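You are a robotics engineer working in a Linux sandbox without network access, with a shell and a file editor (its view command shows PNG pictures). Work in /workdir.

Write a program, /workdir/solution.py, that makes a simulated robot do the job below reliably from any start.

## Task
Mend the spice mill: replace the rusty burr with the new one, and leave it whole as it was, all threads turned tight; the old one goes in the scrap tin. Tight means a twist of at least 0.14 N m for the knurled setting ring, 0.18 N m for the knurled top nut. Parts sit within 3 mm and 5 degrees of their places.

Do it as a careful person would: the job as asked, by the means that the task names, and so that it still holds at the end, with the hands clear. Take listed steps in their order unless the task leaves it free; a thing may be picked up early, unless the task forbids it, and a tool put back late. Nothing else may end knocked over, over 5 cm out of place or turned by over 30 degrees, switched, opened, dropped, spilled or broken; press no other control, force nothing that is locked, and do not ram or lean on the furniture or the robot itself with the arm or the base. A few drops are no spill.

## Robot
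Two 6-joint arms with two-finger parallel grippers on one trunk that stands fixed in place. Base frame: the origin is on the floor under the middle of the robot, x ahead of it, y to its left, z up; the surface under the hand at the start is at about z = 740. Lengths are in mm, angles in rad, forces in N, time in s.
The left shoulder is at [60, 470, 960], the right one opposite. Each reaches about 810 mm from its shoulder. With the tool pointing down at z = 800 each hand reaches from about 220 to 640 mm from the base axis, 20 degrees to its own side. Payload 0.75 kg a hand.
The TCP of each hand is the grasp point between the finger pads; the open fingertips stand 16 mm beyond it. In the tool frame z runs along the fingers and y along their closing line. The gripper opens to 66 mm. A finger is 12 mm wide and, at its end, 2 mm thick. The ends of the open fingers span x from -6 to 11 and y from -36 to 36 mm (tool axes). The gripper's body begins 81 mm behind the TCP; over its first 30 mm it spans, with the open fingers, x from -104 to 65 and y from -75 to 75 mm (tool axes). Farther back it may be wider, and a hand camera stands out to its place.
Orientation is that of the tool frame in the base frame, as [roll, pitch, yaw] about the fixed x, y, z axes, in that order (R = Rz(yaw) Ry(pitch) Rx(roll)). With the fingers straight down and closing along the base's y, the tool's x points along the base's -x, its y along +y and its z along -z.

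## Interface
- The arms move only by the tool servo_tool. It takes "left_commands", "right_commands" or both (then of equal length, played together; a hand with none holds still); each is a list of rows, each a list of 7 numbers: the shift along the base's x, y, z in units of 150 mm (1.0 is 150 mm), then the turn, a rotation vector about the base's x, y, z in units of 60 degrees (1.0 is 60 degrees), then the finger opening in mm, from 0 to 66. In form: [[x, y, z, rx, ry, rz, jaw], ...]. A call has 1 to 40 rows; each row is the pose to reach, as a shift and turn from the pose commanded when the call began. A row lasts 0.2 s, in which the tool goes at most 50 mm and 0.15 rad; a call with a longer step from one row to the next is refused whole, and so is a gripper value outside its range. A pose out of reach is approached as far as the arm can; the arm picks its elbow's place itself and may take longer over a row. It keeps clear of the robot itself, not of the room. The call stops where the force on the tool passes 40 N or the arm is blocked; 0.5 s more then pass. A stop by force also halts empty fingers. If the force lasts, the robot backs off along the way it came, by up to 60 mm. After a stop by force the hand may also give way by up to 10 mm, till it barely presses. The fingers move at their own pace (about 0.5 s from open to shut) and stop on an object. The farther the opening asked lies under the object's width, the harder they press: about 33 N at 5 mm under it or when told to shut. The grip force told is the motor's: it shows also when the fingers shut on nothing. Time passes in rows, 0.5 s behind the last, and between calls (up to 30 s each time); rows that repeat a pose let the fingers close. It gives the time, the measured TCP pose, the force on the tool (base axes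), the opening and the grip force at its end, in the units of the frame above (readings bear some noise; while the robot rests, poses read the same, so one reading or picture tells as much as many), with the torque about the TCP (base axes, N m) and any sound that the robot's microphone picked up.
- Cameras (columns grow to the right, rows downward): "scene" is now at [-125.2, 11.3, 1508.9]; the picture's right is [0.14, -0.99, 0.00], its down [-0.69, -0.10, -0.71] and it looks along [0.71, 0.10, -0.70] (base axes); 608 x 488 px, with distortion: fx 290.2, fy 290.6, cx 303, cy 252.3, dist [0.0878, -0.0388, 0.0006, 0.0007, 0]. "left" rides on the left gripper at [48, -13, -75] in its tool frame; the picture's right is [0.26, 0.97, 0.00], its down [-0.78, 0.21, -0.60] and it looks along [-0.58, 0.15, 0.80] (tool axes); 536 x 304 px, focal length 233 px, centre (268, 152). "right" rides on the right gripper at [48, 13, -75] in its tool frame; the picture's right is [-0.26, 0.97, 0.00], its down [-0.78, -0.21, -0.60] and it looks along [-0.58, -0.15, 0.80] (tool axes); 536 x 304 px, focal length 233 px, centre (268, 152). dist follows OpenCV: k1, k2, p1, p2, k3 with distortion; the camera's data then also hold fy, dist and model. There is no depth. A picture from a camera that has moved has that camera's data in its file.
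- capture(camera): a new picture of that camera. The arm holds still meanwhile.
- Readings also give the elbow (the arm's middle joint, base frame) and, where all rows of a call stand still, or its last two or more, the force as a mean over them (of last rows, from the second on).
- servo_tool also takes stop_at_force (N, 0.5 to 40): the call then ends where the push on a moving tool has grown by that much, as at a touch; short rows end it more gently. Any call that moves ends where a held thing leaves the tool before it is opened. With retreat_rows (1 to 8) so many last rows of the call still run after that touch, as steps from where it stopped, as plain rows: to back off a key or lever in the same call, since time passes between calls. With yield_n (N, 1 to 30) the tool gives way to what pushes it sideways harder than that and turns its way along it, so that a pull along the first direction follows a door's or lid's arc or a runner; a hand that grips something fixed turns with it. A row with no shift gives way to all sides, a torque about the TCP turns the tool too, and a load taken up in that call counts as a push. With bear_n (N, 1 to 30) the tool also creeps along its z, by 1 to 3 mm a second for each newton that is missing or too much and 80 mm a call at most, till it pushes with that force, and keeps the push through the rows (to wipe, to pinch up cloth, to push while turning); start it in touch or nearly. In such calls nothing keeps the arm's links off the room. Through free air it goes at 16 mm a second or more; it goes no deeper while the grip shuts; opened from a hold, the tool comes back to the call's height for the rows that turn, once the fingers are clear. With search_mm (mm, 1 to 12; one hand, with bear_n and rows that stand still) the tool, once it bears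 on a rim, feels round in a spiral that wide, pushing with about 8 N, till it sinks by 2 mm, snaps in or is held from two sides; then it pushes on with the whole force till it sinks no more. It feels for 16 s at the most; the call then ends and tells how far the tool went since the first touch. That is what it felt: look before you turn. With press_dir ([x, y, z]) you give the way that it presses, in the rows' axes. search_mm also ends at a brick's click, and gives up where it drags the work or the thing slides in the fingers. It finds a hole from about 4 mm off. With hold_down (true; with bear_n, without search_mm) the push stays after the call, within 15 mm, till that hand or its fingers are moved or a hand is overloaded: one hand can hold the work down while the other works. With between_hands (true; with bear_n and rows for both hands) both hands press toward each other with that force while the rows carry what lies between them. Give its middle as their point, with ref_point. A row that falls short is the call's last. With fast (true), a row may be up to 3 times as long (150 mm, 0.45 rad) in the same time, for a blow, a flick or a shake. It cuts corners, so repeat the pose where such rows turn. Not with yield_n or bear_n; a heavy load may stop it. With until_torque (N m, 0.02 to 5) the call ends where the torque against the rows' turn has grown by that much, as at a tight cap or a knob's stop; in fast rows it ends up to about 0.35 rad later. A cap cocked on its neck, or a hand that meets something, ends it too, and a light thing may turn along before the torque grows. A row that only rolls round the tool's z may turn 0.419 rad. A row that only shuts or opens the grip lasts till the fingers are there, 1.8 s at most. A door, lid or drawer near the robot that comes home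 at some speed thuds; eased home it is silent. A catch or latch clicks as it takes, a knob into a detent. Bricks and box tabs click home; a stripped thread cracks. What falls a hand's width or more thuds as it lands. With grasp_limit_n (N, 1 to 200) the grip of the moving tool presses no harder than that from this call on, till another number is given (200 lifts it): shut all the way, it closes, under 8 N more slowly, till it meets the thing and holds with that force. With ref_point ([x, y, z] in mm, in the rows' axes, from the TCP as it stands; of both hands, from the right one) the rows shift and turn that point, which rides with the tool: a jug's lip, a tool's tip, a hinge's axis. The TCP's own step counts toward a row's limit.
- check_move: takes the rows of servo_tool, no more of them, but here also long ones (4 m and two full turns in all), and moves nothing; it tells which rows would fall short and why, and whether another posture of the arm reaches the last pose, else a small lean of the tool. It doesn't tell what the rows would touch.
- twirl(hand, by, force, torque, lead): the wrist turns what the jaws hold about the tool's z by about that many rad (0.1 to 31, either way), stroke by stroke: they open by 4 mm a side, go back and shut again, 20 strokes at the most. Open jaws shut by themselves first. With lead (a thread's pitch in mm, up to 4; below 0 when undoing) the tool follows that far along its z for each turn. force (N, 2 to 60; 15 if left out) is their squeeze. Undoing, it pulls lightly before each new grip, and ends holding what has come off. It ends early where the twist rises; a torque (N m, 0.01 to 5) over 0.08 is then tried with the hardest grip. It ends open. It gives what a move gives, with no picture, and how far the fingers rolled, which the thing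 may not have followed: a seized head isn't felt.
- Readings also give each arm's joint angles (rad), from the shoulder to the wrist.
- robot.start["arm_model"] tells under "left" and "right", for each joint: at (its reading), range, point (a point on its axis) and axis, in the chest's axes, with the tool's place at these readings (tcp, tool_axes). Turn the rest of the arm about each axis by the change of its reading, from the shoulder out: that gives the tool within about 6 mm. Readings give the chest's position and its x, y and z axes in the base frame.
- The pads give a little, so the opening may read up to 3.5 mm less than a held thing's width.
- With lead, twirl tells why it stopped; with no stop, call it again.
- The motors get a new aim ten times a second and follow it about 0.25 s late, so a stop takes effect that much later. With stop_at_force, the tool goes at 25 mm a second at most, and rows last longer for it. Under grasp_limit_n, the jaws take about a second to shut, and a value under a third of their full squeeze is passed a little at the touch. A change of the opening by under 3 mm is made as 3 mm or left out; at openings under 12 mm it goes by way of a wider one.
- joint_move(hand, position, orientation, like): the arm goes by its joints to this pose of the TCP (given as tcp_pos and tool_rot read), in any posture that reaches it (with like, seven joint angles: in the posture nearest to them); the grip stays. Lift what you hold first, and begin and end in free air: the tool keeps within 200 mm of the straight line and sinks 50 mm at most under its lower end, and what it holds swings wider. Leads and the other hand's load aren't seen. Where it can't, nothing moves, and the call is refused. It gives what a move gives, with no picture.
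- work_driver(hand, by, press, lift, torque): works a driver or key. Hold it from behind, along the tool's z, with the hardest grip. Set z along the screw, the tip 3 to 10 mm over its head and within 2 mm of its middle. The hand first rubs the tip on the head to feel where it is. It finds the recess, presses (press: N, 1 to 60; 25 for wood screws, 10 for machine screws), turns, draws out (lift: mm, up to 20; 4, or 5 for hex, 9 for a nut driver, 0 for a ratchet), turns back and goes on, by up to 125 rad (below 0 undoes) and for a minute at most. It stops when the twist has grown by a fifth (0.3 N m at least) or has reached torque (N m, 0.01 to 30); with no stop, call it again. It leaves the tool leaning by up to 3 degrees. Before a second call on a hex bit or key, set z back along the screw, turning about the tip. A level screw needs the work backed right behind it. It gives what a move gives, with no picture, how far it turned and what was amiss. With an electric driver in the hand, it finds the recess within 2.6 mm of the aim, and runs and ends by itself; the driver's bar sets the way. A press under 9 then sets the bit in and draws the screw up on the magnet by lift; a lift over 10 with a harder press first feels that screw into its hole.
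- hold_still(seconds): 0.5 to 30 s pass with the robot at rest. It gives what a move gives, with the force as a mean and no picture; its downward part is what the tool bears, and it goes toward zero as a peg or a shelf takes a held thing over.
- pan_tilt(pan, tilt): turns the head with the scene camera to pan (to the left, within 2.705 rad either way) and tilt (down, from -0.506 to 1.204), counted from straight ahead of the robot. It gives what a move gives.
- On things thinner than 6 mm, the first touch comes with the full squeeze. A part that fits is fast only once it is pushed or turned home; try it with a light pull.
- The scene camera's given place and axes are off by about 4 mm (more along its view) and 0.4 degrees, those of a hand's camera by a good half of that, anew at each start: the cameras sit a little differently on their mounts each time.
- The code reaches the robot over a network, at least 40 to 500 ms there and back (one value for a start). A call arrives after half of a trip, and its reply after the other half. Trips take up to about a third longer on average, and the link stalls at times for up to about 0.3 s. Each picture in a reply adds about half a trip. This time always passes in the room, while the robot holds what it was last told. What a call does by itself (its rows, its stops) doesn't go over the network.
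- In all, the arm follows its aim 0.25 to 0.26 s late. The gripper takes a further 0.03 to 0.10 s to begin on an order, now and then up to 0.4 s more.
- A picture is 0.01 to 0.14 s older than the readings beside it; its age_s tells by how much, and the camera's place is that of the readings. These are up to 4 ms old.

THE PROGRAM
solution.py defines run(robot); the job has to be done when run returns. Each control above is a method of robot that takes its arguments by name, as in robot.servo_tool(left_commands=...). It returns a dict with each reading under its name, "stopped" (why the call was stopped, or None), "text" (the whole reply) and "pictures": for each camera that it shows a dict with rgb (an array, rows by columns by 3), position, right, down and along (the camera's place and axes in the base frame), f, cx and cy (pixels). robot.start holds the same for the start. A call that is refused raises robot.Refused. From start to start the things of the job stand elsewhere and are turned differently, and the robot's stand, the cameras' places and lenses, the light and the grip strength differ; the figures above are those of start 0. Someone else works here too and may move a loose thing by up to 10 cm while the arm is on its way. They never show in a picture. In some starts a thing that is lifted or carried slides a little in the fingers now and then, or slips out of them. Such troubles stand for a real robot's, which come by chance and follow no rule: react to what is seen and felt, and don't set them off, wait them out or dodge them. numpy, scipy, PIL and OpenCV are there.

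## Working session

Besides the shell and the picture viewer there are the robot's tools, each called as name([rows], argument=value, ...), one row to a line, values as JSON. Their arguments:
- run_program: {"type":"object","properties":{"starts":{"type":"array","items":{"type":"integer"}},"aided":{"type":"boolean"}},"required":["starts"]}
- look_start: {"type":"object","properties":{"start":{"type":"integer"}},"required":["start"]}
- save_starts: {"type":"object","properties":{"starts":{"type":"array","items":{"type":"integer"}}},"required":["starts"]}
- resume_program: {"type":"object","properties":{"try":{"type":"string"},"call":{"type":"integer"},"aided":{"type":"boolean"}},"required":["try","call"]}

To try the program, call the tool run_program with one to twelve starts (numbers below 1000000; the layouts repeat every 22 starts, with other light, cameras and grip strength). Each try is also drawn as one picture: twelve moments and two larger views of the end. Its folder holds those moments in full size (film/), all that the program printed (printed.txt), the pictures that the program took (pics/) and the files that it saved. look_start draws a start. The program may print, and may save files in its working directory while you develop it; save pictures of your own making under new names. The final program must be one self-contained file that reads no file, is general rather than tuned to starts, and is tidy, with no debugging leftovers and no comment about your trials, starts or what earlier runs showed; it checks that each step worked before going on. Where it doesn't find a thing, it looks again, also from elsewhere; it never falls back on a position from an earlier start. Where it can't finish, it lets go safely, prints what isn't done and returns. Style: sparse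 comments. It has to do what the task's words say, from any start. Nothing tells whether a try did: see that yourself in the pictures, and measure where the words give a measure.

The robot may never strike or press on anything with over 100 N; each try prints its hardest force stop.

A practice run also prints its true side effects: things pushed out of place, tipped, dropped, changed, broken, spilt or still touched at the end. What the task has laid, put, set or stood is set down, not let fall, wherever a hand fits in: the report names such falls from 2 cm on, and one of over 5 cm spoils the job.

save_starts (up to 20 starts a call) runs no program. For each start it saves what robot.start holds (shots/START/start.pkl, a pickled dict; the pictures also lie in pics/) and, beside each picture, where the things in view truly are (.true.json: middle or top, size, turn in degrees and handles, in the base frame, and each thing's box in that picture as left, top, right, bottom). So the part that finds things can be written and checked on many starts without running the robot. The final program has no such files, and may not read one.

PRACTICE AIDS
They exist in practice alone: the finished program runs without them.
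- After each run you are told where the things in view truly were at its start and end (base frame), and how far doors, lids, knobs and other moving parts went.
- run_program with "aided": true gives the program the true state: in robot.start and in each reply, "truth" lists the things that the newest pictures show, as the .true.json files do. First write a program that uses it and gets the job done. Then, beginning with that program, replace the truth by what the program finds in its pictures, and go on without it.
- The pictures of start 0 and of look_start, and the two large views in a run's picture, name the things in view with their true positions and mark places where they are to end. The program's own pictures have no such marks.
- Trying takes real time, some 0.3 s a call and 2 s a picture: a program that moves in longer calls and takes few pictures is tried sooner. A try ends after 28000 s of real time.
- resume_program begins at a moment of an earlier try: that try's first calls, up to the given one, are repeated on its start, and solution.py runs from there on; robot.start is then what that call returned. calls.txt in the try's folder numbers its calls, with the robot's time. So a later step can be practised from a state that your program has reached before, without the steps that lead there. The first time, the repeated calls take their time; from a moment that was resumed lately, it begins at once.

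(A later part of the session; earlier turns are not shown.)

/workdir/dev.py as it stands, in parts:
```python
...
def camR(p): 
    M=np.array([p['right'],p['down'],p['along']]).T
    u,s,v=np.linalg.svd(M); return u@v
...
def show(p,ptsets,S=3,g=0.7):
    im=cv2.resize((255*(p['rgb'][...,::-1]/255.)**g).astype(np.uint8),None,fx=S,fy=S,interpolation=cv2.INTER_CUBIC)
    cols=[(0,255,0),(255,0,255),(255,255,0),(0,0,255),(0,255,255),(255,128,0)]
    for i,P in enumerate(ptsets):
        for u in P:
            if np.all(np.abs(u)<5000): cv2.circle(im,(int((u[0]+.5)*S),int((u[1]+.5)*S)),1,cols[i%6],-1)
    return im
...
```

View /workdir/tmp/m.png

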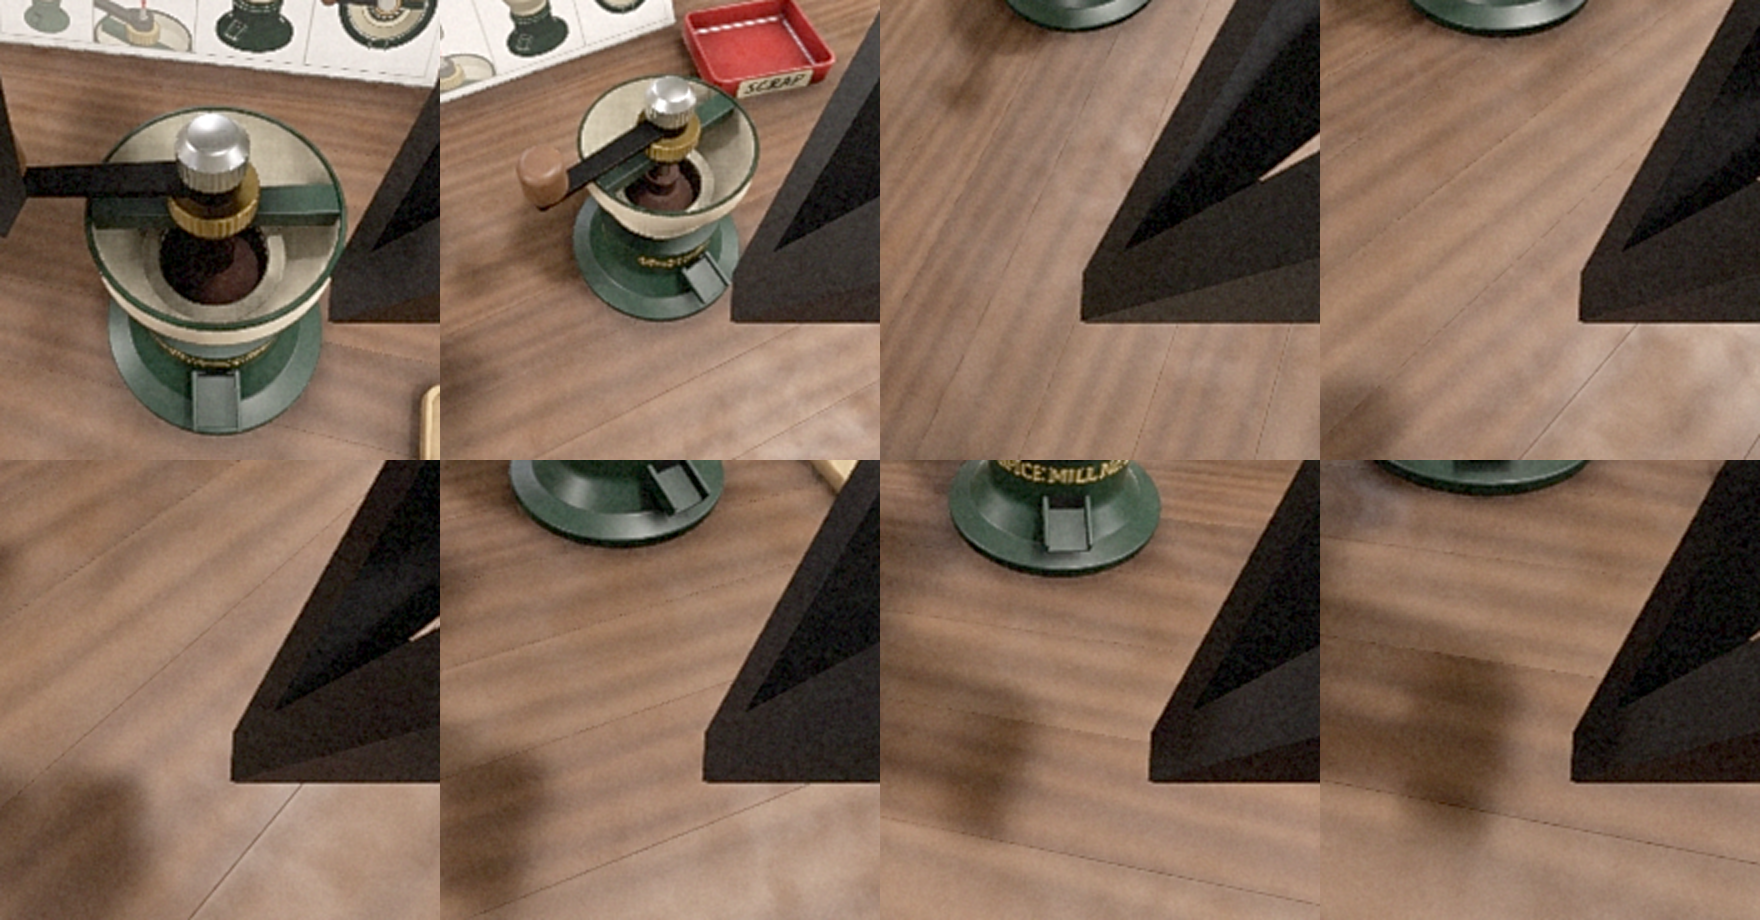

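View /workdir/tmp/m1.png

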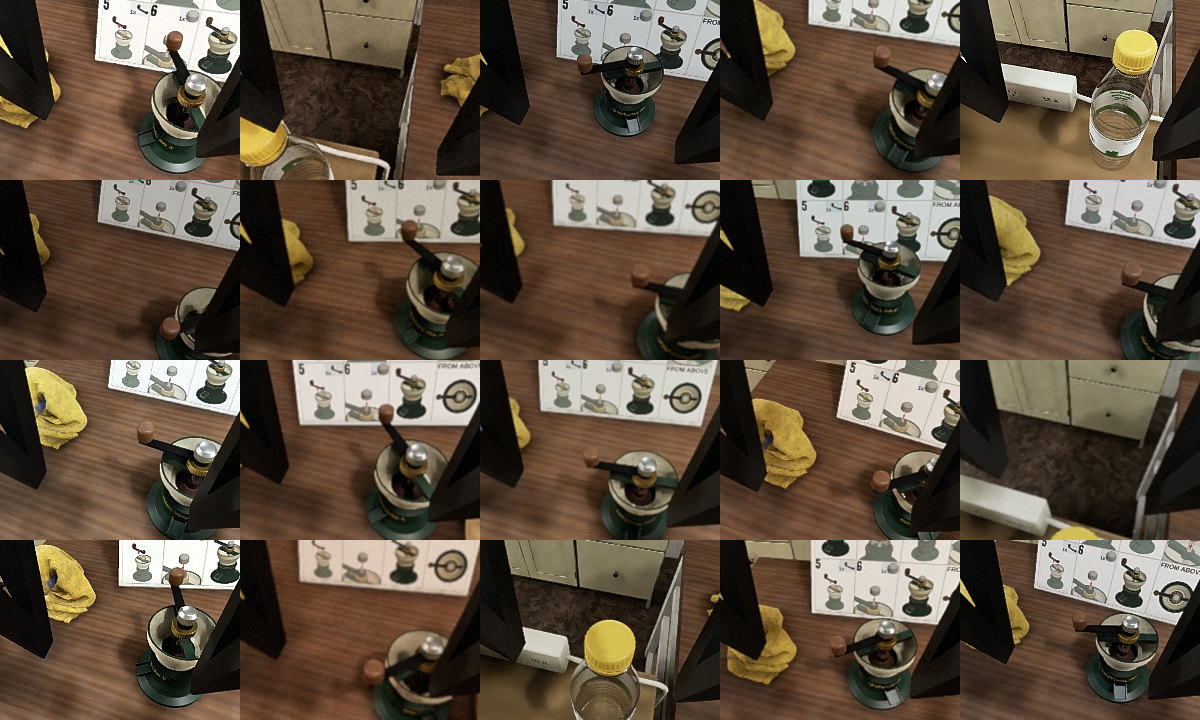

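```bash
cd /workdir; cat > vis.py <<'EOF'
import cv2
import numpy as np
from numpy.linalg import inv, norm


def rot(v):
    return cv2.Rodrigues(np.asarray(v, float))[0]


def rotvec(R):
    s = np.array([R[2, 1] - R[1, 2], R[0, 2] - R[2, 0], R[1, 0] - R[0, 1]]) / 2
    angle = np.arctan2(norm(s), (np.trace(R) - 1) / 2)
    if angle > 3:
        return cv2.Rodrigues(R)[0].ravel()
    return s * (angle / norm(s) if angle > 1e-9 else 1)


def pose(p=(0, 0, 0), R=None):
    T = np.eye(4)
    T[:3, 3] = p
    if R is not None:
        T[:3, :3] = R
    return T


def upright(x, y, z, yaw=0.0):
    return pose((x, y, z), rot((0, 0, yaw)))


def twist(v):
    return pose(v[:3], rot(v[3:]))


def untwist(T):
    return np.r_[T[:3, 3], rotvec(T[:3, :3])]


def apply(T, X):
    return np.asarray(X) @ T[:3, :3].T + T[:3, 3]


def unit(v):
    return v / np.maximum(norm(v, axis=-1, keepdims=True), 1e-9)


def tone(rgb):
    f = np.log(np.asarray(rgb, np.float32) + 20)
    return f @ np.float32([[.3, 2.5, 0], [.5, -2.5, 1.5], [.2, 0, -1.5]])


WOOD, GREEN, CREAM, BRASS, STEEL, BLACK, RUST, TAN, RED, UNKNOWN = range(10)
COLOURS = np.array([(115, 78, 58), (36, 54, 43), (165, 155, 135), (150, 115, 48), (140, 138, 135),
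                    (16, 15, 15), (55, 34, 30), (185, 155, 105), (160, 35, 32), (0, 0, 255)])
TONES = tone(COLOURS)


class Shape:
    """Turned profiles (r, z, material of the band that follows; x offset) and boxes."""

    def __init__(self, profiles=(), boxes=()):
        bands = [(*a[:2], *b[:2], x, a[2]) for x, points in profiles for a, b in zip(points, points[1:])]
        self.bands = np.array(bands, float).reshape(-1, 6)
        self.boxes = np.array(boxes, float).reshape(-1, 7)

    def cast(self, eye, rays):
        depths, materials = [], []
        with np.errstate(all='ignore'):
            r0, z0, r1, z1, x, m = self.bands.T[:, :, None]
            dr, dz, ox, oy = r1 - r0, z1 - z0, eye[0] - x, eye[1]
            u, v, w = rays.T
            k0, k1 = r0 * dz + dr * (eye[2] - z0), dr * w
            a = dz ** 2 * (u * u + v * v) - k1 ** 2
            b = dz ** 2 * (ox * u + oy * v) - k0 * k1
            c = dz ** 2 * (ox * ox + oy * oy) - k0 ** 2
            root = np.sqrt(np.where(dz == 0, 0, b * b - a * c))
            for t in ((-b - root) / a, (-b + root) / a):
                s = (np.hypot(ox + t * u, oy + t * v) - r0) * dr + (eye[2] + t * w - z0) * dz
                slip = (np.hypot(ox + t * u, oy + t * v) - r0) * dz - (eye[2] + t * w - z0) * dr
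                depths.append(np.where((s >= 0) & (s <= dr ** 2 + dz ** 2) & (abs(slip) < 1e-3) & (t > 0), t, np.inf))
                materials.append(m[:, 0])
            lo = (self.boxes[:, None, 0:6:2] - eye) / rays
            hi = (self.boxes[:, None, 1:6:2] - eye) / rays
            near, far = np.minimum(lo, hi).max(2), np.maximum(lo, hi).min(2)
            depths.append(np.where((near < far) & (near > 0), near, np.inf))
            materials.append(self.boxes[:, 6])
        depths = np.vstack(depths)
        return depths.min(0), np.concatenate(materials)[depths.argmin(0)].astype(int)

    def edges(self, eye, step):
        points, tangents = [], []

        def line(a, b):
            n = int(norm(b - a) / step + 0.6)
            points.append(a + (np.arange(n)[:, None] + 0.5) / max(n, 1) * (b - a))
            tangents.append(np.tile(unit(b - a), (n, 1)))

        rings = {(r, z, b[4]) for b in self.bands for r, z in (b[:2], b[2:4]) if r > 0}
        for r, z, x in sorted(rings):
            t = np.linspace(0, 2 * np.pi, int(2 * np.pi * r / step) + 4, endpoint=False)
            points.append(np.c_[x + r * np.cos(t), r * np.sin(t), z + 0 * t])
            tangents.append(np.c_[-np.sin(t), np.cos(t), 0 * t])
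        for r0, z0, r1, z1, x, _ in self.bands:
            if z1 != z0:
                c = (r0 + (r1 - r0) * (eye[2] - z0) / (z1 - z0)) / max(np.hypot(eye[0] - x, eye[1]), 1e-6)
                if abs(c) < 1:
                    for t in np.arctan2(eye[1], eye[0] - x) + np.arccos(c) * np.array([-1, 1]):
                        line(*(np.array([x + r * np.cos(t), r * np.sin(t), z]) for r, z in ((r0, z0), (r1, z1))))
        for box in self.boxes:
            corners = np.array([(x, y, z) for x in box[0:2] for y in box[2:4] for z in box[4:6]])
            for i in range(8):
                for bit in (1, 2, 4):
                    if not i & bit:
                        line(corners[i], corners[i | bit])
        return np.vstack(points), np.vstack(tangents)


class Picture:
    def __init__(self, data):
        self.rgb = data['rgb']
        self.f, self.centre = data['f'], np.array([data['cx'], data['cy']])
        self.tones = tone(cv2.GaussianBlur(self.rgb.astype(np.float32), (0, 0), 0.7))
        self.size = np.array(self.rgb.shape[1::-1])
        self.hidden = np.zeros(self.rgb.shape[:2], np.uint8)

    def project(self, X):
        return X[..., :2] / np.maximum(X[..., 2:], 1) * self.f + self.centre

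    def rays(self, uv):
        return unit(np.c_[(uv - self.centre) / self.f, np.ones(len(uv))])

    def sample(self, uv, image=None):
        flat = np.float32(uv).reshape(len(uv), -1, 2)
        out = cv2.remap(self.tones if image is None else image, flat, None, cv2.INTER_LINEAR, borderMode=cv2.BORDER_REPLICATE)
        return out.reshape(uv.shape[:-1] + out.shape[2:])

    def clear(self, uv):
        ij = np.clip(np.round(uv), 0, self.size - 1).astype(int)
        return np.all((uv > 2) & (uv < self.size - 3), -1) & (self.hidden[ij[..., 1], ij[..., 0]] == 0)


def cast(things, rays, behind=WOOD):
    depth, material = np.full(len(rays), np.inf), np.full(len(rays), behind)
    for shape, T in things:
        d, m = shape.cast(inv(T)[:3, 3], rays @ T[:3, :3])
        material = np.where(d < depth, m, material)
        depth = np.minimum(d, depth)
    return depth, material


def outline(pic, shape, T, others=(), behind=WOOD):
    """Visible points of shape (at T in the camera's frame) where two materials meet in the picture."""
    X, tangent = shape.edges(inv(T)[:3, 3], max(1.0, norm(apply(T, (0, 0, shape.bands[:, 1].max()))) * 3 / pic.f))
    Y = apply(T, X)
    uv = pic.project(Y)
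    normal = unit(pic.project(apply(T, X + 0.1 * tangent)) - uv)[:, ::-1] * (1, -1)
    keep = pic.clear(uv) & (Y[:, 2] > 20)
    things = [(shape, T), *others]
    for gap in (0.15, 1.5):
        X, Y, uv, normal = X[keep], Y[keep], uv[keep], normal[keep]
        (da, a), (db, b) = (cast(things, pic.rays(uv + side * gap * normal), behind) for side in (-1, 1))
        keep = (a != b) & (a != UNKNOWN) & (b != UNKNOWN)
        if gap < 1:
            keep &= np.minimum(da, db) > norm(Y, axis=1) - 5
            near = a[keep], b[keep]
        else:
            keep &= (a == near[0]) & (b == near[1])
    return X[keep], uv[keep], normal[keep], TONES[b[keep]] - TONES[a[keep]]


def find_edges(pic, uv, normal, contrast, reach):
    """Offsets along the normals to the best steps of the expected kind, and which of them are real."""
    s = np.arange(-reach - 1.5, reach + 2, 0.5)
    probe = uv[:, None] + s[:, None] * normal[:, None]
    profile = np.einsum('nsc,nc->ns', pic.sample(probe), unit(contrast))
    slope = (profile[:, 4:] - profile[:, :-4]) / norm(contrast, axis=1)[:, None]
    s = s[2:-2]
    peak = (slope[:, 1:-1] >= slope[:, :-2]) & (slope[:, 1:-1] > slope[:, 2:]) & pic.clear(probe[:, 3:-3])
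    score = np.where(peak, np.minimum(slope[:, 1:-1], 0.6), 0) * np.exp(-0.7 * (s[1:-1] / reach) ** 2)
    k = score.argmax(1) + 1
    i = np.arange(len(k))
    left, top, right = slope[i, k - 1], slope[i, k], slope[i, k + 1]
    shift = s[k] + 0.25 * (right - left) / np.maximum(2 * top - left - right, 1e-6)
    return shift, (score.max(1) > 0) & (top > 0.12)


class Fit:
    pass


def refine(pic, shape, T, prior, others=(), behind=WOOD, reaches=(6, 4, 3, 2, 2), start=None):
    """Fits the pose of shape to the picture's edges; prior is the information on a twist of T."""
    x = np.zeros(6) if start is None else untwist(inv(T) @ start)
    fit = Fit()
    for reach in reaches:
        now = T @ twist(x)
        X, uv, normal, contrast = outline(pic, shape, now, others, behind)
        if len(X) < 12:
            return None
        shift, real = find_edges(pic, uv, normal, contrast, reach)
        Y = apply(now, X)
        pull = np.c_[normal, -(normal * Y[:, :2]).sum(1) / Y[:, 2]] * pic.f / Y[:, 2:] @ now[:3, :3]
        J = np.c_[pull, np.cross(X, pull)]
        step = np.zeros(6)
        for scale in (reach, reach / 2, reach / 3, reach / 4):
            weight = real / (1 + ((shift - J @ step) / scale) ** 2) ** 2
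            info = J.T @ (weight[:, None] * J)
            step = np.linalg.solve(info + prior, J.T @ (weight * shift) - prior @ x)
        x = untwist(twist(x) @ twist(step))
    fit.pose, fit.info, fit.count = T @ twist(x), info, len(X)
    fit.left = np.where(real, shift - J @ step, np.nan)
    fit.share = np.mean(real & (abs(shift - J @ step) < 1))
    fit.debug = X, uv, normal, shift, real
    return fit
EOF
cat > shapes.py <<'EOF'
from vis import *
G,C,B,S,K=GREEN,CREAM,BRASS,STEEL,BLACK
BODY=[(0,[(66,0,G),(66,5,G),(54,12,G),(40,30,G),(36,70,G),(42,76,G),(42,84,G),(36,88,G),(0,88,G)]),(0,[(5,70,S),(5,172,S),(0,172,S)])]
HOP=[(0,[(33,82,C),(34,95,C),(50,122,C),(51,135,G),(52,136.5,G),(51,138,G),(49,138,G),(48.5,136,C),(48,122,C),(31,100,C),(24,98,UNKNOWN),(24,82,C)])]
HOPB=[(-49,49,-7,7,131,138,G)]
RING=[(0,[(0,138,B),(18,138,B),(18,150,B),(0,150,B)])]
CRANK=[(0,[(0,150,K),(11,150,K),(11,161,K),(0,161,K)]),(-80,[(0,160,UNKNOWN),(11.5,160,UNKNOWN),(11.5,183,UNKNOWN),(0,183,UNKNOWN)])]
CRANKB=[(-85,0,-7,7,155,160,K)]
NUT=[(0,[(0,161,S),(13,161,S),(13,175,S),(9,179,S),(0,180,S)])]
BURR=[(0,[(0,70,RUST),(23,70,RUST),(23,76,RUST),(10,94,RUST),(10,104,RUST),(0,104,RUST)])]
MILL=Shape(BODY+HOP+RING+CRANK+NUT+BURR,HOPB+CRANKB)
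EOF
cat >> dev.py <<'EOF'
import vis
def render(pic,things,S=1):
    w,h=pic.size; uv=np.stack(np.meshgrid((np.arange(w*S)+.5)/S-.5,(np.arange(h*S)+.5)/S-.5),-1).reshape(-1,2)
    out=np.concatenate([vis.cast(things,pic.rays(c))[1] for c in np.array_split(uv,40*S*S)])
    return vis.COLOURS[out].reshape(h*S,w*S,3).astype(np.uint8)
def crop(pic,ptsets,centre,half=100,S=4,g=0.7,flip=True):
    im=show(dict(rgb=pic.rgb),ptsets,S,g); im=np.pad(im,((half*S,half*S),(half*S,half*S),(0,0)))
    c=(np.clip(centre,0,pic.size-1).astype(int)+half)*S
    im=im[c[1]-half*S:c[1]+half*S,c[0]-half*S:c[0]+half*S]
    return np.ascontiguousarray(im[::-1,::-1] if flip else im)
def grid(ims,cols,out='tmp/m.png'):
    ims=list(ims)
    while len(ims)%cols: ims.append(ims[0]*0)
    cv2.imwrite(out,np.vstack([np.hstack(ims[i:i+cols]) for i in range(0,len(ims),cols)]))
EOF
cat > t1.py <<'EOF'
from dev import *
from shapes import *
S=pickle.load(open('runs/004_start1/sfm_left.pkl','rb'))
G=rot(np.radians([1.88,-1.89,-2.8])); p0=np.array([457,97,740.1])
ims=[]
for i in range(66):
    pic=Picture(S['caps'][i]['pic']); pic.hidden=255-cv2.imread('tmp/mask.png',0)
    C=pose(G@(S['T'][i]-p0)*0.989+[457+2.6,97-2.5,740],G@S['R'][i])
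    T=inv(C)@upright(457,97,740,np.radians(-78))
    f=refine(pic,MILL,T,np.diag([1/10**2]*3+[1/.02**2]*3),reaches=(10,8,6,4,3,2,2))
    if f is None: continue
    W=C@f.pose
    if i%5==0: print(i,f.count,round(f.share,2),W[:3,3],np.degrees(rotvec(W[:3,:3])),apply(W,(0,0,160)))
    if i in (0,15,30,35,45,55):
        X,uv,n,sh,real=f.debug
        ims.append(crop(pic,[uv,(uv+n*sh[:,None])[real][:0]],pic.project(apply(f.pose,(0,0,100))),half=75))
grid(ims,3)
EOF
time python3 t1.py
```

```text
0 701 0.54 [448.23  94.1  742.47] [ -0.49   1.42 -79.07] [451.85  92.75 902.43]
5 624 0.63 [453.63  93.7  740.77] [  0.25  -0.22 -79.13] [452.78  93.56 900.77]
10 525 0.52 [450.8   91.2  738.57] [ -0.94   0.68 -81.21] [453.7   91.9  898.55]
15 684 0.63 [452.79  94.97 740.91] [  1.08  -0.12 -77.86] [450.8   93.   900.88]
20 613 0.54 [454.17  90.96 742.49] [ -0.16  -0.29 -79.83] [453.87  91.76 902.49]
25 714 0.66 [452.76  94.71 740.74] [  1.09  -0.18 -75.09] [450.68  92.75 900.71]
30 432 0.74 [453.98  94.   740.32] [  0.85  -0.16 -77.47] [452.28  92.55 900.31]
35 525 0.66 [454.16  93.96 739.81] [  0.86   0.15 -76.53] [453.1   91.98 899.79]
40 285 0.69 [454.56  92.21 738.55] [  0.66  -0.18 -77.18] [453.14  91.18 898.54]
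45 401 0.81 [453.64  93.73 740.86] [  0.34  -0.37 -78.05] [452.35  93.65 900.85]
50 283 0.7 [454.62  90.57 737.23] [  0.44   0.34 -77.68] [454.59  89.13 897.23]
55 342 0.74 [453.2   92.45 739.24] [ -0.05  -0.34 -77.75] [452.6   93.1  899.23]
60 370 0.78 [453.73  93.38 740.44] [  0.3   -0.6  -77.64] [452.03  93.74 900.44]
65 355 0.61 [455.01  92.54 738.08] [  0.82   0.06 -77.37] [453.82  90.79 898.06]
real	0m13.706s
user	0m13.140s
sys	0m0.282s
```

View /workdir/tmp/m.png

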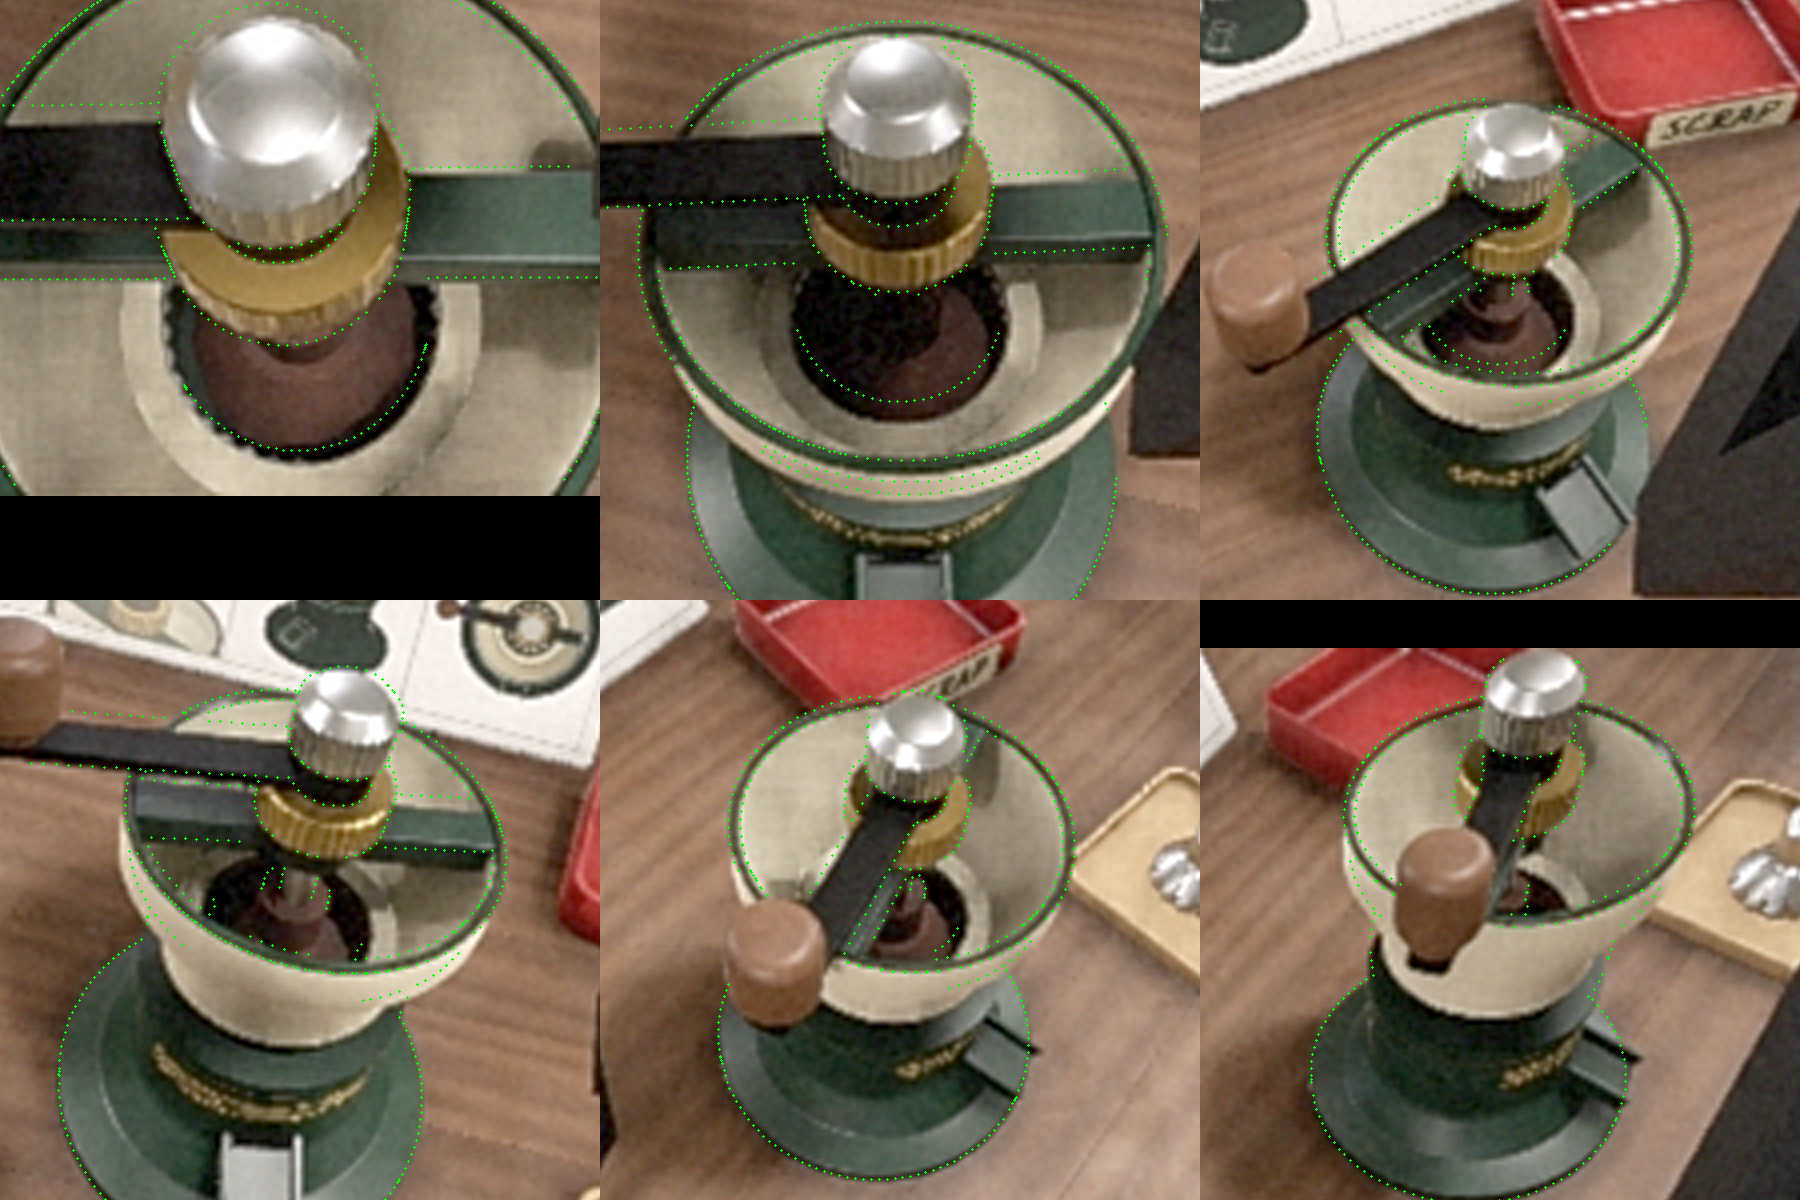

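```bash
cd /workdir; cat > arm.py <<'EOF'
from vis import *
from scipy.optimize import least_squares

DOWN = np.diag([-1.0, 1, -1])
OPEN = 66
PLAY = np.array([0.008, 0.014, 0.014, 0.002, 0.003, 0.006])
ERROR_SPREAD = np.r_[[4] * 3, [0.008] * 3, [0.04] * 6, [3] * 3, [0.005] * 3]


def hand_pose(x, y, z, yaw=0.0, lean=0.0):
    return pose((x, y, z), rot((0, 0, yaw)) @ rot((0, -lean, 0)) @ DOWN)


def moved(T, dx=0.0, dy=0.0, dz=0.0):
    return pose(T[:3, 3] + (dx, dy, dz), T[:3, :3])


def gap(T, goal):
    return np.r_[goal[:3, 3] - T[:3, 3], rotvec(goal[:3, :3] @ T[:3, :3].T)]


class Arm:
    """One arm: its chain, the errors of its readings, and moves that allow for the joints' friction."""

    def __init__(self, link, side):
        self.link, self.side = link, side
        model, used = link.robot.start['arm_model'][side], [0, 1, 3, 4, 5, 6]
        chest = np.array(link.last['chest position'])
        self.used, self.home = used, np.array(model['at'])[used]
        self.points, self.axes = np.array(model['point'])[used] + chest, unit(np.array(model['axis'])[used])
        self.limits = np.array(model['range'])[used]
        u, _, v = np.linalg.svd(np.transpose(model['tool_axes']))
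        self.end = pose(model['tcp'] + chest, u @ v)
        self.errors = np.zeros(18)
        self.jaw = OPEN
        self.strain = np.zeros(6)
        self.update()
        self.mount = None

    def reading(self, name):
        return np.array(self.link.last[f'{self.side}_{name}'])

    def chain(self, q):
        T, lines = np.eye(4), []
        for axis, point, angle in zip(self.axes, self.points, q - self.home):
            lines.append(np.r_[T[:3, :3] @ axis, apply(T, point)])
            R = rot(axis * angle)
            T = T @ pose(point - R @ point, R)
        T = T @ self.end
        axes, points = np.hsplit(np.array(lines), 2)
        return T, np.vstack([np.cross(axes, T[:3, 3] - points).T, axes.T])

    def forward(self, q, errors=None):
        errors = self.errors if errors is None else errors
        return twist(errors[:6]) @ self.chain(q + errors[6:12])[0]

    def solve(self, goal, q, stay=1e-2, turns=30):
        scale = np.array([1, 1, 1, 200, 200, 200])
        start = q
        for _ in range(turns):
            T, J = self.chain(q)
            J = J * scale[:, None]
            step = np.linalg.solve(J.T @ J + (stay + 30) * np.eye(6), J.T @ (gap(T, goal) * scale) + stay * (start - q))
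            q = q + step * min(1, 0.3 / max(abs(step).max(), 1e-9))
            q[2] = max(q[2], 0.06)
            if abs(step).max() < 1e-5:
                break
        return q

    def inverse(self, goal, q=None):
        offsets = self.errors[6:12]
        return self.solve(inv(twist(self.errors[:6])) @ goal, (self.q if q is None else q) + offsets) - offsets

    def reaches(self, goal, spare=0.25):
        shoulder = self.points[1]
        bearing = np.arctan2(*(goal[:3, 3] - shoulder)[1::-1])
        yaw = np.arctan2(-goal[1, 0], -goal[0, 0])
        guess = np.array([bearing * self.axes[0][2], 0.4, 1.3, 0, 1.4, (yaw - bearing) * -self.axes[0][2]])
        q = self.inverse(goal, guess)
        return (norm(gap(self.forward(q), goal)[:3]) < 0.5 and q[2] > spare
                and np.all((q > self.limits[:, 0] + 0.02) & (q < self.limits[:, 1] - 0.02)))

    def update(self):
        roll, pitch, yaw = self.reading('tool_rot')
        self.read = pose(self.reading('tcp_pos'), rot((0, 0, yaw)) @ rot((0, pitch, 0)) @ rot((roll, 0, 0)))
        self.q = self.solve(self.read, self.reading('joint angles')[self.used], stay=3e3)

    @property
    def tool(self):
        return self.forward(self.q)

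    def camera(self, q, errors=None):
        errors = self.errors if errors is None else errors
        return self.forward(q, errors) @ self.mount @ twist(errors[12:])

    def look(self):
        data = self.link.call('capture', camera=self.side)['pictures'][self.side]
        if self.mount is None:
            u, _, v = np.linalg.svd(np.transpose([data['right'], data['down'], data['along']]))
            self.mount = inv(self.read) @ pose(data['position'], u @ v)
        pic = Picture(data)
        pic.q, pic.jaw = self.q, float(self.reading('opening'))
        return pic

    def play(self, path, jaw=None, hold=0, slack=1.0, **options):
        """Follows joint targets, each aimed beyond by what friction takes up."""
        self.jaw = self.jaw if jaw is None else jaw
        before = self.q
        origin = self.chain(before + self.strain)[0]
        rows, last, strain, row = [], before, self.strain, np.zeros(6)
        for q in path:
            way = np.clip((q - last) / 0.001, -1, 1) * slack
            strain = np.where(way > 0, np.maximum(strain, way * PLAY), np.where(way < 0, np.minimum(strain, way * PLAY), strain))
            aim = gap(origin, self.chain(q + strain)[0])
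            parts = int(max(norm(aim[:3] - row[:3]) / 48, norm(aim[3:] - row[3:]) / 0.14)) + 1
            rows += [row + (aim - row) * (k + 1) / parts for k in range(parts)]
            last, row = q, aim
        rows += [row] * hold
        rows = [[*map(float, r[:3] / 150), *map(float, r[3:] / np.radians(60)), float(self.jaw)] for r in rows]
        reply = self.link.call('servo_tool', **{self.side + '_commands': rows}, **options)
        self.strain = np.zeros(6) if reply['stopped'] else np.clip(last + strain - self.q, -1.5 * PLAY, 1.5 * PLAY)
        return reply

    def go(self, goal, speed=150, **options):
        start = self.tool
        way = gap(start, goal)
        count = int(max(norm(way[:3]) / (speed * 0.2), norm(way[3:]) / 0.11)) + 1
        path, q = [], self.q
        for k in range(1, count + 1):
            q = self.inverse(pose(start[:3, 3] + way[:3] * k / count, rot(way[3:] * k / count) @ start[:3, :3]), q)
            path.append(q)
        for k in range(0, count, 30):
            reply = self.play(path[k:k + 30], **options)
            if reply['stopped']:
                break
        return reply

    def settle(self, goal, tip=(0, 0, 0), across=0.4, along=1.2, tilt=0.012, tries=8):
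        """Brings the point tip of the tool to its place; the wrist, which sticks least, takes up the last bit."""
        tip = pose(tip)
        scale = 1 / np.array([across, across, along, tilt, tilt, 0.015])
        for k in range(tries + 1):
            T = self.tool
            miss = gap(T @ tip, goal @ tip) * scale
            if abs(miss).max() < 1 or k == tries:
                return k
            J = np.array([gap(T @ tip, self.forward(self.q + 1e-4 * e) @ tip) for e in np.eye(6)]).T * 1e4 * scale[:, None]
            for joints in ([3, 4, 5], [0, 3, 4, 5], [0, 1, 3, 4, 5], [0, 2, 3, 4, 5], range(6)):
                step = np.zeros(6)
                step[joints] = np.linalg.lstsq(J[:, joints], miss, rcond=None)[0]
                if abs(miss - J @ step).max() < 0.75:
                    break
            q = self.q + step if len(joints) < 6 else self.inverse(goal)
            self.play([q], hold=1, slack=0.7)

    def calibrate(self, sights, place, fingers=None):
        """Fits the readings' errors and the mill's place (x, y, yaw) to sights of the mill."""
        noise = np.diag(np.r_[[0.4] * 3, [0.002] * 3] ** 2)
        weights = []
        for _, fit in sights:
            shift = np.eye(6)
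            R, p = fit.pose[:3, :3], fit.pose[:3, 3]
            shift[:3, :3] = shift[3:, 3:] = R.T
            shift[:3, 3:] = -R.T @ np.cross(np.eye(3), p)
            weights.append(np.linalg.cholesky(inv(inv(fit.info + 1e-6 * np.eye(6)) + shift @ noise @ shift.T)).T)

        def misses(x):
            mill = upright(x[18], x[19], 740, x[20])
            out = [W @ untwist(inv(fit.pose) @ inv(self.camera(q, x[:18])) @ mill) for W, (q, fit) in zip(weights, sights)]
            out = [r / (1 + r @ r / 20) ** 0.25 for r in out]
            return np.concatenate(out + [x[:18] / ERROR_SPREAD, (x[18:] - place[0]) / place[1]])

        found = least_squares(misses, np.r_[self.errors, place[0]], x_scale=np.r_[ERROR_SPREAD, 5, 5, 0.05])
        self.errors = found.x[:18]
        self.left = found.fun[:-21].reshape(-1, 6)
        return found.x[18:]


class Link:
    def __init__(self, robot):
        self.robot, self.last, self.arms = robot, robot.start, []

    def call(self, name, **arguments):
        reply = getattr(self.robot, name)(**arguments)
        if 'left_tcp_pos' in reply:
            self.last = reply
            for arm in self.arms:
                arm.update()
        return reply
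EOF
cat > shapefit.py <<'EOF'
from dev import *
from arm import *
from scipy.spatial import cKDTree
def shapefit(build,p0,sig,views,iters=4,posesig=(0.6,0.003),free=None,verbose=True):
    """views: list of [pic, T(obj in cam), others]; joint fit of shape params and small per-view pose."""
    names=list(p0); x0=np.array([p0[k] for k in names],float); x=x0.copy(); s=np.array([sig.get(k,3.) for k in names])
    P=np.diag([1/posesig[0]**2]*3+[1/posesig[1]**2]*3)
    for it in range(iters):
        sh=build(dict(zip(names,x))); H=np.diag(1/s**2); g=(x0-x)/s**2; pert=[build(dict(zip(names,x+0.05*e))) for e in np.eye(len(x))]; shares=[]
        reach=[6,4,3,2][min(it,3)]
        for pic,T,others in views:
            f=refine(pic,sh,T,P,others,reaches=(reach+1,reach,reach))
            if f is None: continue
            shares.append(f.share); now=f.pose
            X,uv,n,c=outline(pic,sh,now,others); shift,real=find_edges(pic,uv,n,c,reach)
            Y=apply(now,X); pull=np.c_[n,-(n*Y[:,:2]).sum(1)/Y[:,2]]*pic.f/Y[:,2:]@now[:3,:3]; Jp=np.c_[pull,np.cross(X,pull)]
            eye=inv(now)[:3,3]; Js=[]
            for ps in pert:
                A,t=ps.edges(eye,1.0); k=cKDTree(A).query(X)[1]; d=A[k]-X; d-=t[k]*(d*t[k]).sum(1)[:,None]
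                Js.append((pull*d).sum(1)/0.05)
            A,t=sh.edges(eye,1.0); k=cKDTree(A).query(X)[1]; d=A[k]-X; d-=t[k]*(d*t[k]).sum(1)[:,None]
            Js=np.array(Js).T-((pull*d).sum(1)/0.05)[:,None]; ok=np.abs(Js).max(1)<2.5*pic.f/Y[:,2]
            w=ok*real/(1+(shift/(reach/2))**2)**2
            A=Jp.T@(w[:,None]*Jp)+P; B=Jp.T@(w[:,None]*Js); bp=Jp.T@(w*shift)-P@untwist(inv(T)@now)
            H+=Js.T@(w[:,None]*Js)-B.T@np.linalg.solve(A,B); g+=Js.T@(w*shift)-B.T@np.linalg.solve(A,bp)
        x=x+np.clip(np.linalg.solve(H,g),-3,3)
        if verbose: print('share %.2f'%np.mean(shares))
    sd=np.sqrt(np.diag(inv(H)))
    print({k:round(float(v),1) for k,v in zip(names,x)}); print('weak:',[k for k,e in zip(names,sd) if e>0.5])
    return dict(zip(names,x))
class FakeRobot: pass
def fake_arm(model,r,side,pic):
    R=FakeRobot(); R.start=dict(r,arm_model=model); L=Link(R); a=Arm(L,side); L.arms=[a]
    a.mount=inv(a.read)@pose(pic['position'],camR(pic)); return a
EOF
cat > t2.py <<'EOF'
from shapefit import *
import shapes
G,C,B,S,K=GREEN,CREAM,BRASS,STEEL,BLACK
p=dict(rb=66,zb=5,rn=41,zn=80,h0=33,h1=36,h2=43,h3=48,h4=50,h5=50.5,ro=52,zo=136.5,ri=49,zi=137,ra=24,za=94,bw=7,bz=132,rr=18,rz0=138,rz1=150,cr=11,cw=7,cz0=153,cz1=157,nr=12.5,nz0=161,nz1=175,nr2=9,nz2=179,cl=85)
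def build(p):
    g=type('P',(),p)
    return Shape([(0,[(g.rb,0,G),(g.rb,g.zb,G),(54,12,G),(40,30,G),(36,70,G),(g.rn,g.zn-4,G),(g.rn,g.zn+2,G),(36,84,G),(0,84,G)]),
     (0,[(g.h0,84,C),(g.h1,98,C),(g.h2,110,C),(g.h3,118,C),(g.h4,126,C),(g.h5,135,G),(g.ro,g.zo,G),(50.5,138,G),(g.ri,g.zi,C),(48,122,C),(31,100,C),(g.ra,g.za,RUST),(0,g.za,RUST)]),
     (0,[(10,95,UNKNOWN),(5,104,UNKNOWN),(5,130,UNKNOWN)]),
     (0,[(0,g.rz0,B),(g.rr,g.rz0,B),(g.rr,g.rz1,B),(0,g.rz1,B)]),(0,[(g.cr,g.rz1,K),(g.cr,g.nz0,K)]),(-80,[(0,157,UNKNOWN),(11.5,157,UNKNOWN),(11.5,183,UNKNOWN),(0,183,UNKNOWN)]),
     (0,[(0,g.nz0,S),(g.nr,g.nz0,S),(g.nr,g.nz1,S),(g.nr2,g.nz2,S),(0,g.nz2+.5,S)])],[(-49,49,-g.bw,g.bw,g.bz,138,G),(-g.cl,0,-g.cw,g.cw,g.cz0,g.cz1,K)])
D=pickle.load(open('runs/004_start1/sfm_left.pkl','rb')); caps=D['caps']
a=fake_arm(D['model'],caps[0]['r'],'left',caps[0]['pic'])
a.errors=np.r_[0,0,0,0,0,0,np.radians([2.13,0.81,-0.42,-3,-0.58,-1.07]),inv(a.mount)[:3,:3]@[-4.5,1.2,.5],0,0,0]
pics=[]
for c in caps:
    a.link.last=c['r']; a.update(); pic=Picture(c['pic']); pic.q=a.q; pic.hidden=255-cv2.imread('tmp/mask.png',0); pics.append(pic)
place=np.array([452,93,np.radians(-78)])
for rnd in range(3):
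    sh=build(p); sights=[]
    for pic in pics[::1 if rnd==2 else 2]:
        f=refine(pic,sh,inv(a.camera(pic.q))@upright(*place[:2],740,place[2]),np.diag([1/5**2]*3+[1/.02**2]*3),reaches=(10,6,4,3,2,2) if rnd==0 else (4,3,2))
        if f and f.share>0.4 and f.count>60: sights.append((pic.q,f))
    place=a.calibrate(sights,(np.array([457,97,np.radians(-78)]),np.array([1,1,0.02])))
    print(len(sights),place,a.errors[:3],np.degrees(a.errors[3:12]),a.errors[12:15],np.degrees(a.errors[15:]),'chi',np.sqrt((a.left**2).mean(0)))
    views=[[pic,inv(a.camera(pic.q))@upright(*place[:2],740,place[2]),()] for pic in pics[rnd::3]]
    p=shapefit(build,p,dict(rb=.1,rz0=.1,rz1=.1,ro=.3),views,iters=4)
for q,f in sights[::3]:
    W=a.camera(q)@f.pose; print(apply(W,(0,0,150))-[*place[:2],890],np.degrees(rotvec(W[:3,:3]@rot((0,0,-place[2])))),f.count,round(f.share,2))
pickle.dump((p,a.errors,place),open('tmp/fit1.pkl','wb'))
ims=[]
for i in (0,15,30,35,45,55):
    pic=pics[i]; T=inv(a.camera(pic.q))@upright(*place[:2],740,place[2]); ims.append(crop(pic,[outline(pic,build(p),T)[1]],pic.project(apply(T,(0,0,100))),half=75))
grid(ims,3)
EOF
time python3 t2.py
```

```text
37 [457.22  96.77  -1.35] [-3.54  3.72  2.92] [ 0.29  0.04  0.38  1.19  0.96 -0.48 -2.6  -1.21 -1.07] [0.45 4.7  4.97] [ 0.29 -0.07 -0.03] chi [1.05 1.05 1.09 1.52 1.63 2.89]
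share 0.71
share 0.79
share 0.81
share 0.80
{'rb': 66.0, 'zb': 5.9, 'rn': 42.1, 'zn': 72.8, 'h0': 33.0, 'h1': 36.0, 'h2': 43.0, 'h3': 51.2, 'h4': 53.0, 'h5': 50.2, 'ro': 51.7, 'zo': 137.1, 'ri': 49.3, 'zi': 136.7, 'ra': 26.0, 'za': 89.5, 'bw': 6.6, 'bz': 126.8, 'rr': 17.9, 'rz0': 138.0, 'rz1': 149.9, 'cr': 10.6, 'cw': 6.5, 'cz0': 152.0, 'cz1': 155.1, 'nr': 12.8, 'nz0': 161.4, 'nz1': 173.7, 'nr2': 10.4, 'nz2': 177.0, 'cl': 84.7}
weak: ['zn', 'h0', 'h1', 'h2', 'cl']
37 [457.36  96.72  -1.36] [-5.7   4.56  3.61] [ 0.4   0.33  0.62  1.4   0.61 -0.26 -2.61 -1.22 -0.92] [0.37 3.49 5.35] [ 0.05 -0.07 -0.04] chi [1.02 0.68 1.04 0.96 1.04 1.27]
share 0.80
share 0.81
share 0.82
share 0.83
{'rb': 66.1, 'zb': 5.7, 'rn': 41.9, 'zn': 67.0, 'h0': 39.4, 'h1': 38.3, 'h2': 47.3, 'h3': 51.2, 'h4': 53.0, 'h5': 50.3, 'ro': 51.6, 'zo': 137.4, 'ri': 49.3, 'zi': 136.8, 'ra': 26.0, 'za': 90.0, 'bw': 6.1, 'bz': 126.1, 'rr': 17.7, 'rz0': 137.9, 'rz1': 149.9, 'cr': 10.6, 'cw': 6.4, 'cz0': 151.4, 'cz1': 154.5, 'nr': 12.9, 'nz0': 161.8, 'nz1': 173.1, 'nr2': 10.3, 'nz2': 177.4, 'cl': 84.4}
weak: ['zn', 'h1', 'cl']
74 [457.5   96.58  -1.36] [-8.07  6.76  2.13] [ 0.69  0.5   0.9   1.34  0.3  -0.21 -2.51 -1.27 -1.  ] [0.48 3.59 5.49] [ 0.06 -0.08 -0.05] chi [0.99 0.74 1.33 1.08 1.12 0.87]
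share 0.82
share 0.83
share 0.83
share 0.82
{'rb': 66.0, 'zb': 5.7, 'rn': 42.1, 'zn': 66.9, 'h0': 39.6, 'h1': 39.9, 'h2': 47.3, 'h3': 51.1, 'h4': 53.2, 'h5': 50.3, 'ro': 51.7, 'zo': 137.3, 'ri': 49.3, 'zi': 136.7, 'ra': 26.0, 'za': 90.0, 'bw': 6.3, 'bz': 125.8, 'rr': 17.7, 'rz0': 137.8, 'rz1': 149.8, 'cr': 10.4, 'cw': 6.2, 'cz0': 151.1, 'cz1': 154.8, 'nr': 13.0, 'nz0': 161.7, 'nz1': 172.8, 'nr2': 10.3, 'nz2': 177.3, 'cl': 86.1}
weak: ['zn', 'h1', 'cl']
[0.1  0.18 0.11] [-0.12  0.25 -0.22] 658 0.85
[-0.5   0.49  0.59] [0.05 0.01 0.14] 705 0.91
[0.21 0.28 0.19] [0.72 0.21 0.19] 607 0.67
[-0.26  0.36 -0.82] [0.51 0.38 0.43] 753 0.73
[-0.11  0.21  0.34] [ 0.24  0.23 -0.55] 544 0.79
[-0.28  0.32  0.14] [-0.05  0.09 -0.01] 715 0.94
[0.09 0.34 0.51] [-0.13  0.25 -0.43] 621 0.83
[ 0.09 -0.   -0.17] [-0.02  0.13  0.85] 750 0.86
[-0.02  0.23  0.01] [-0.18  0.21 -0.12] 657 0.87
[ 1.36 -0.46 -1.38] [-0.16  0.26  0.67] 374 0.8
[-0.15 -0.22  0.42] [-0.03 -0.33  0.14] 455 0.92
[-0.38 -0.29  0.69] [-0.03 -0.23  0.13] 512 0.85
[-0.46 -0.65  0.38] [-0.05 -0.11 -0.21] 593 0.81
[-0.25  0.12  0.39] [-0.04 -0.27  0.05] 436 0.89
[ 1.64 -0.96 -2.27] [ 0.02 -0.08  0.18] 199 0.75
[ 0.22  0.5  -0.04] [-0.19 -0.23  0.34] 422 0.88
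[-0.19  0.39  0.19] [-0.26 -0.02  0.35] 441 0.86
[ 0.9  -1.45 -0.7 ] [ 0.06  0.04 -0.32] 455 0.79
[0.33 0.6  0.36] [ 0.02 -0.11  0.53] 441 0.84
[ 1.81 -2.4  -2.78] [0.24 0.22 0.33] 218 0.77
[ 0.54 -0.57  0.03] [ 0.02 -0.05  0.41] 331 0.86
[ 0.48 -0.47 -1.09] [-0.03  0.21 -0.03] 454 0.92
[ 2.04 -2.25 -1.79] [-0.89 -0.59  0.31] 145 0.66
[0.26 0.56 3.15] [0.25 0.31 0.32] 100 0.94
[0.88 0.5  2.09] [0.37 0.06 0.31] 116 0.93
real	1m37.990s
user	1m28.469s
sys	0m8.915s
```

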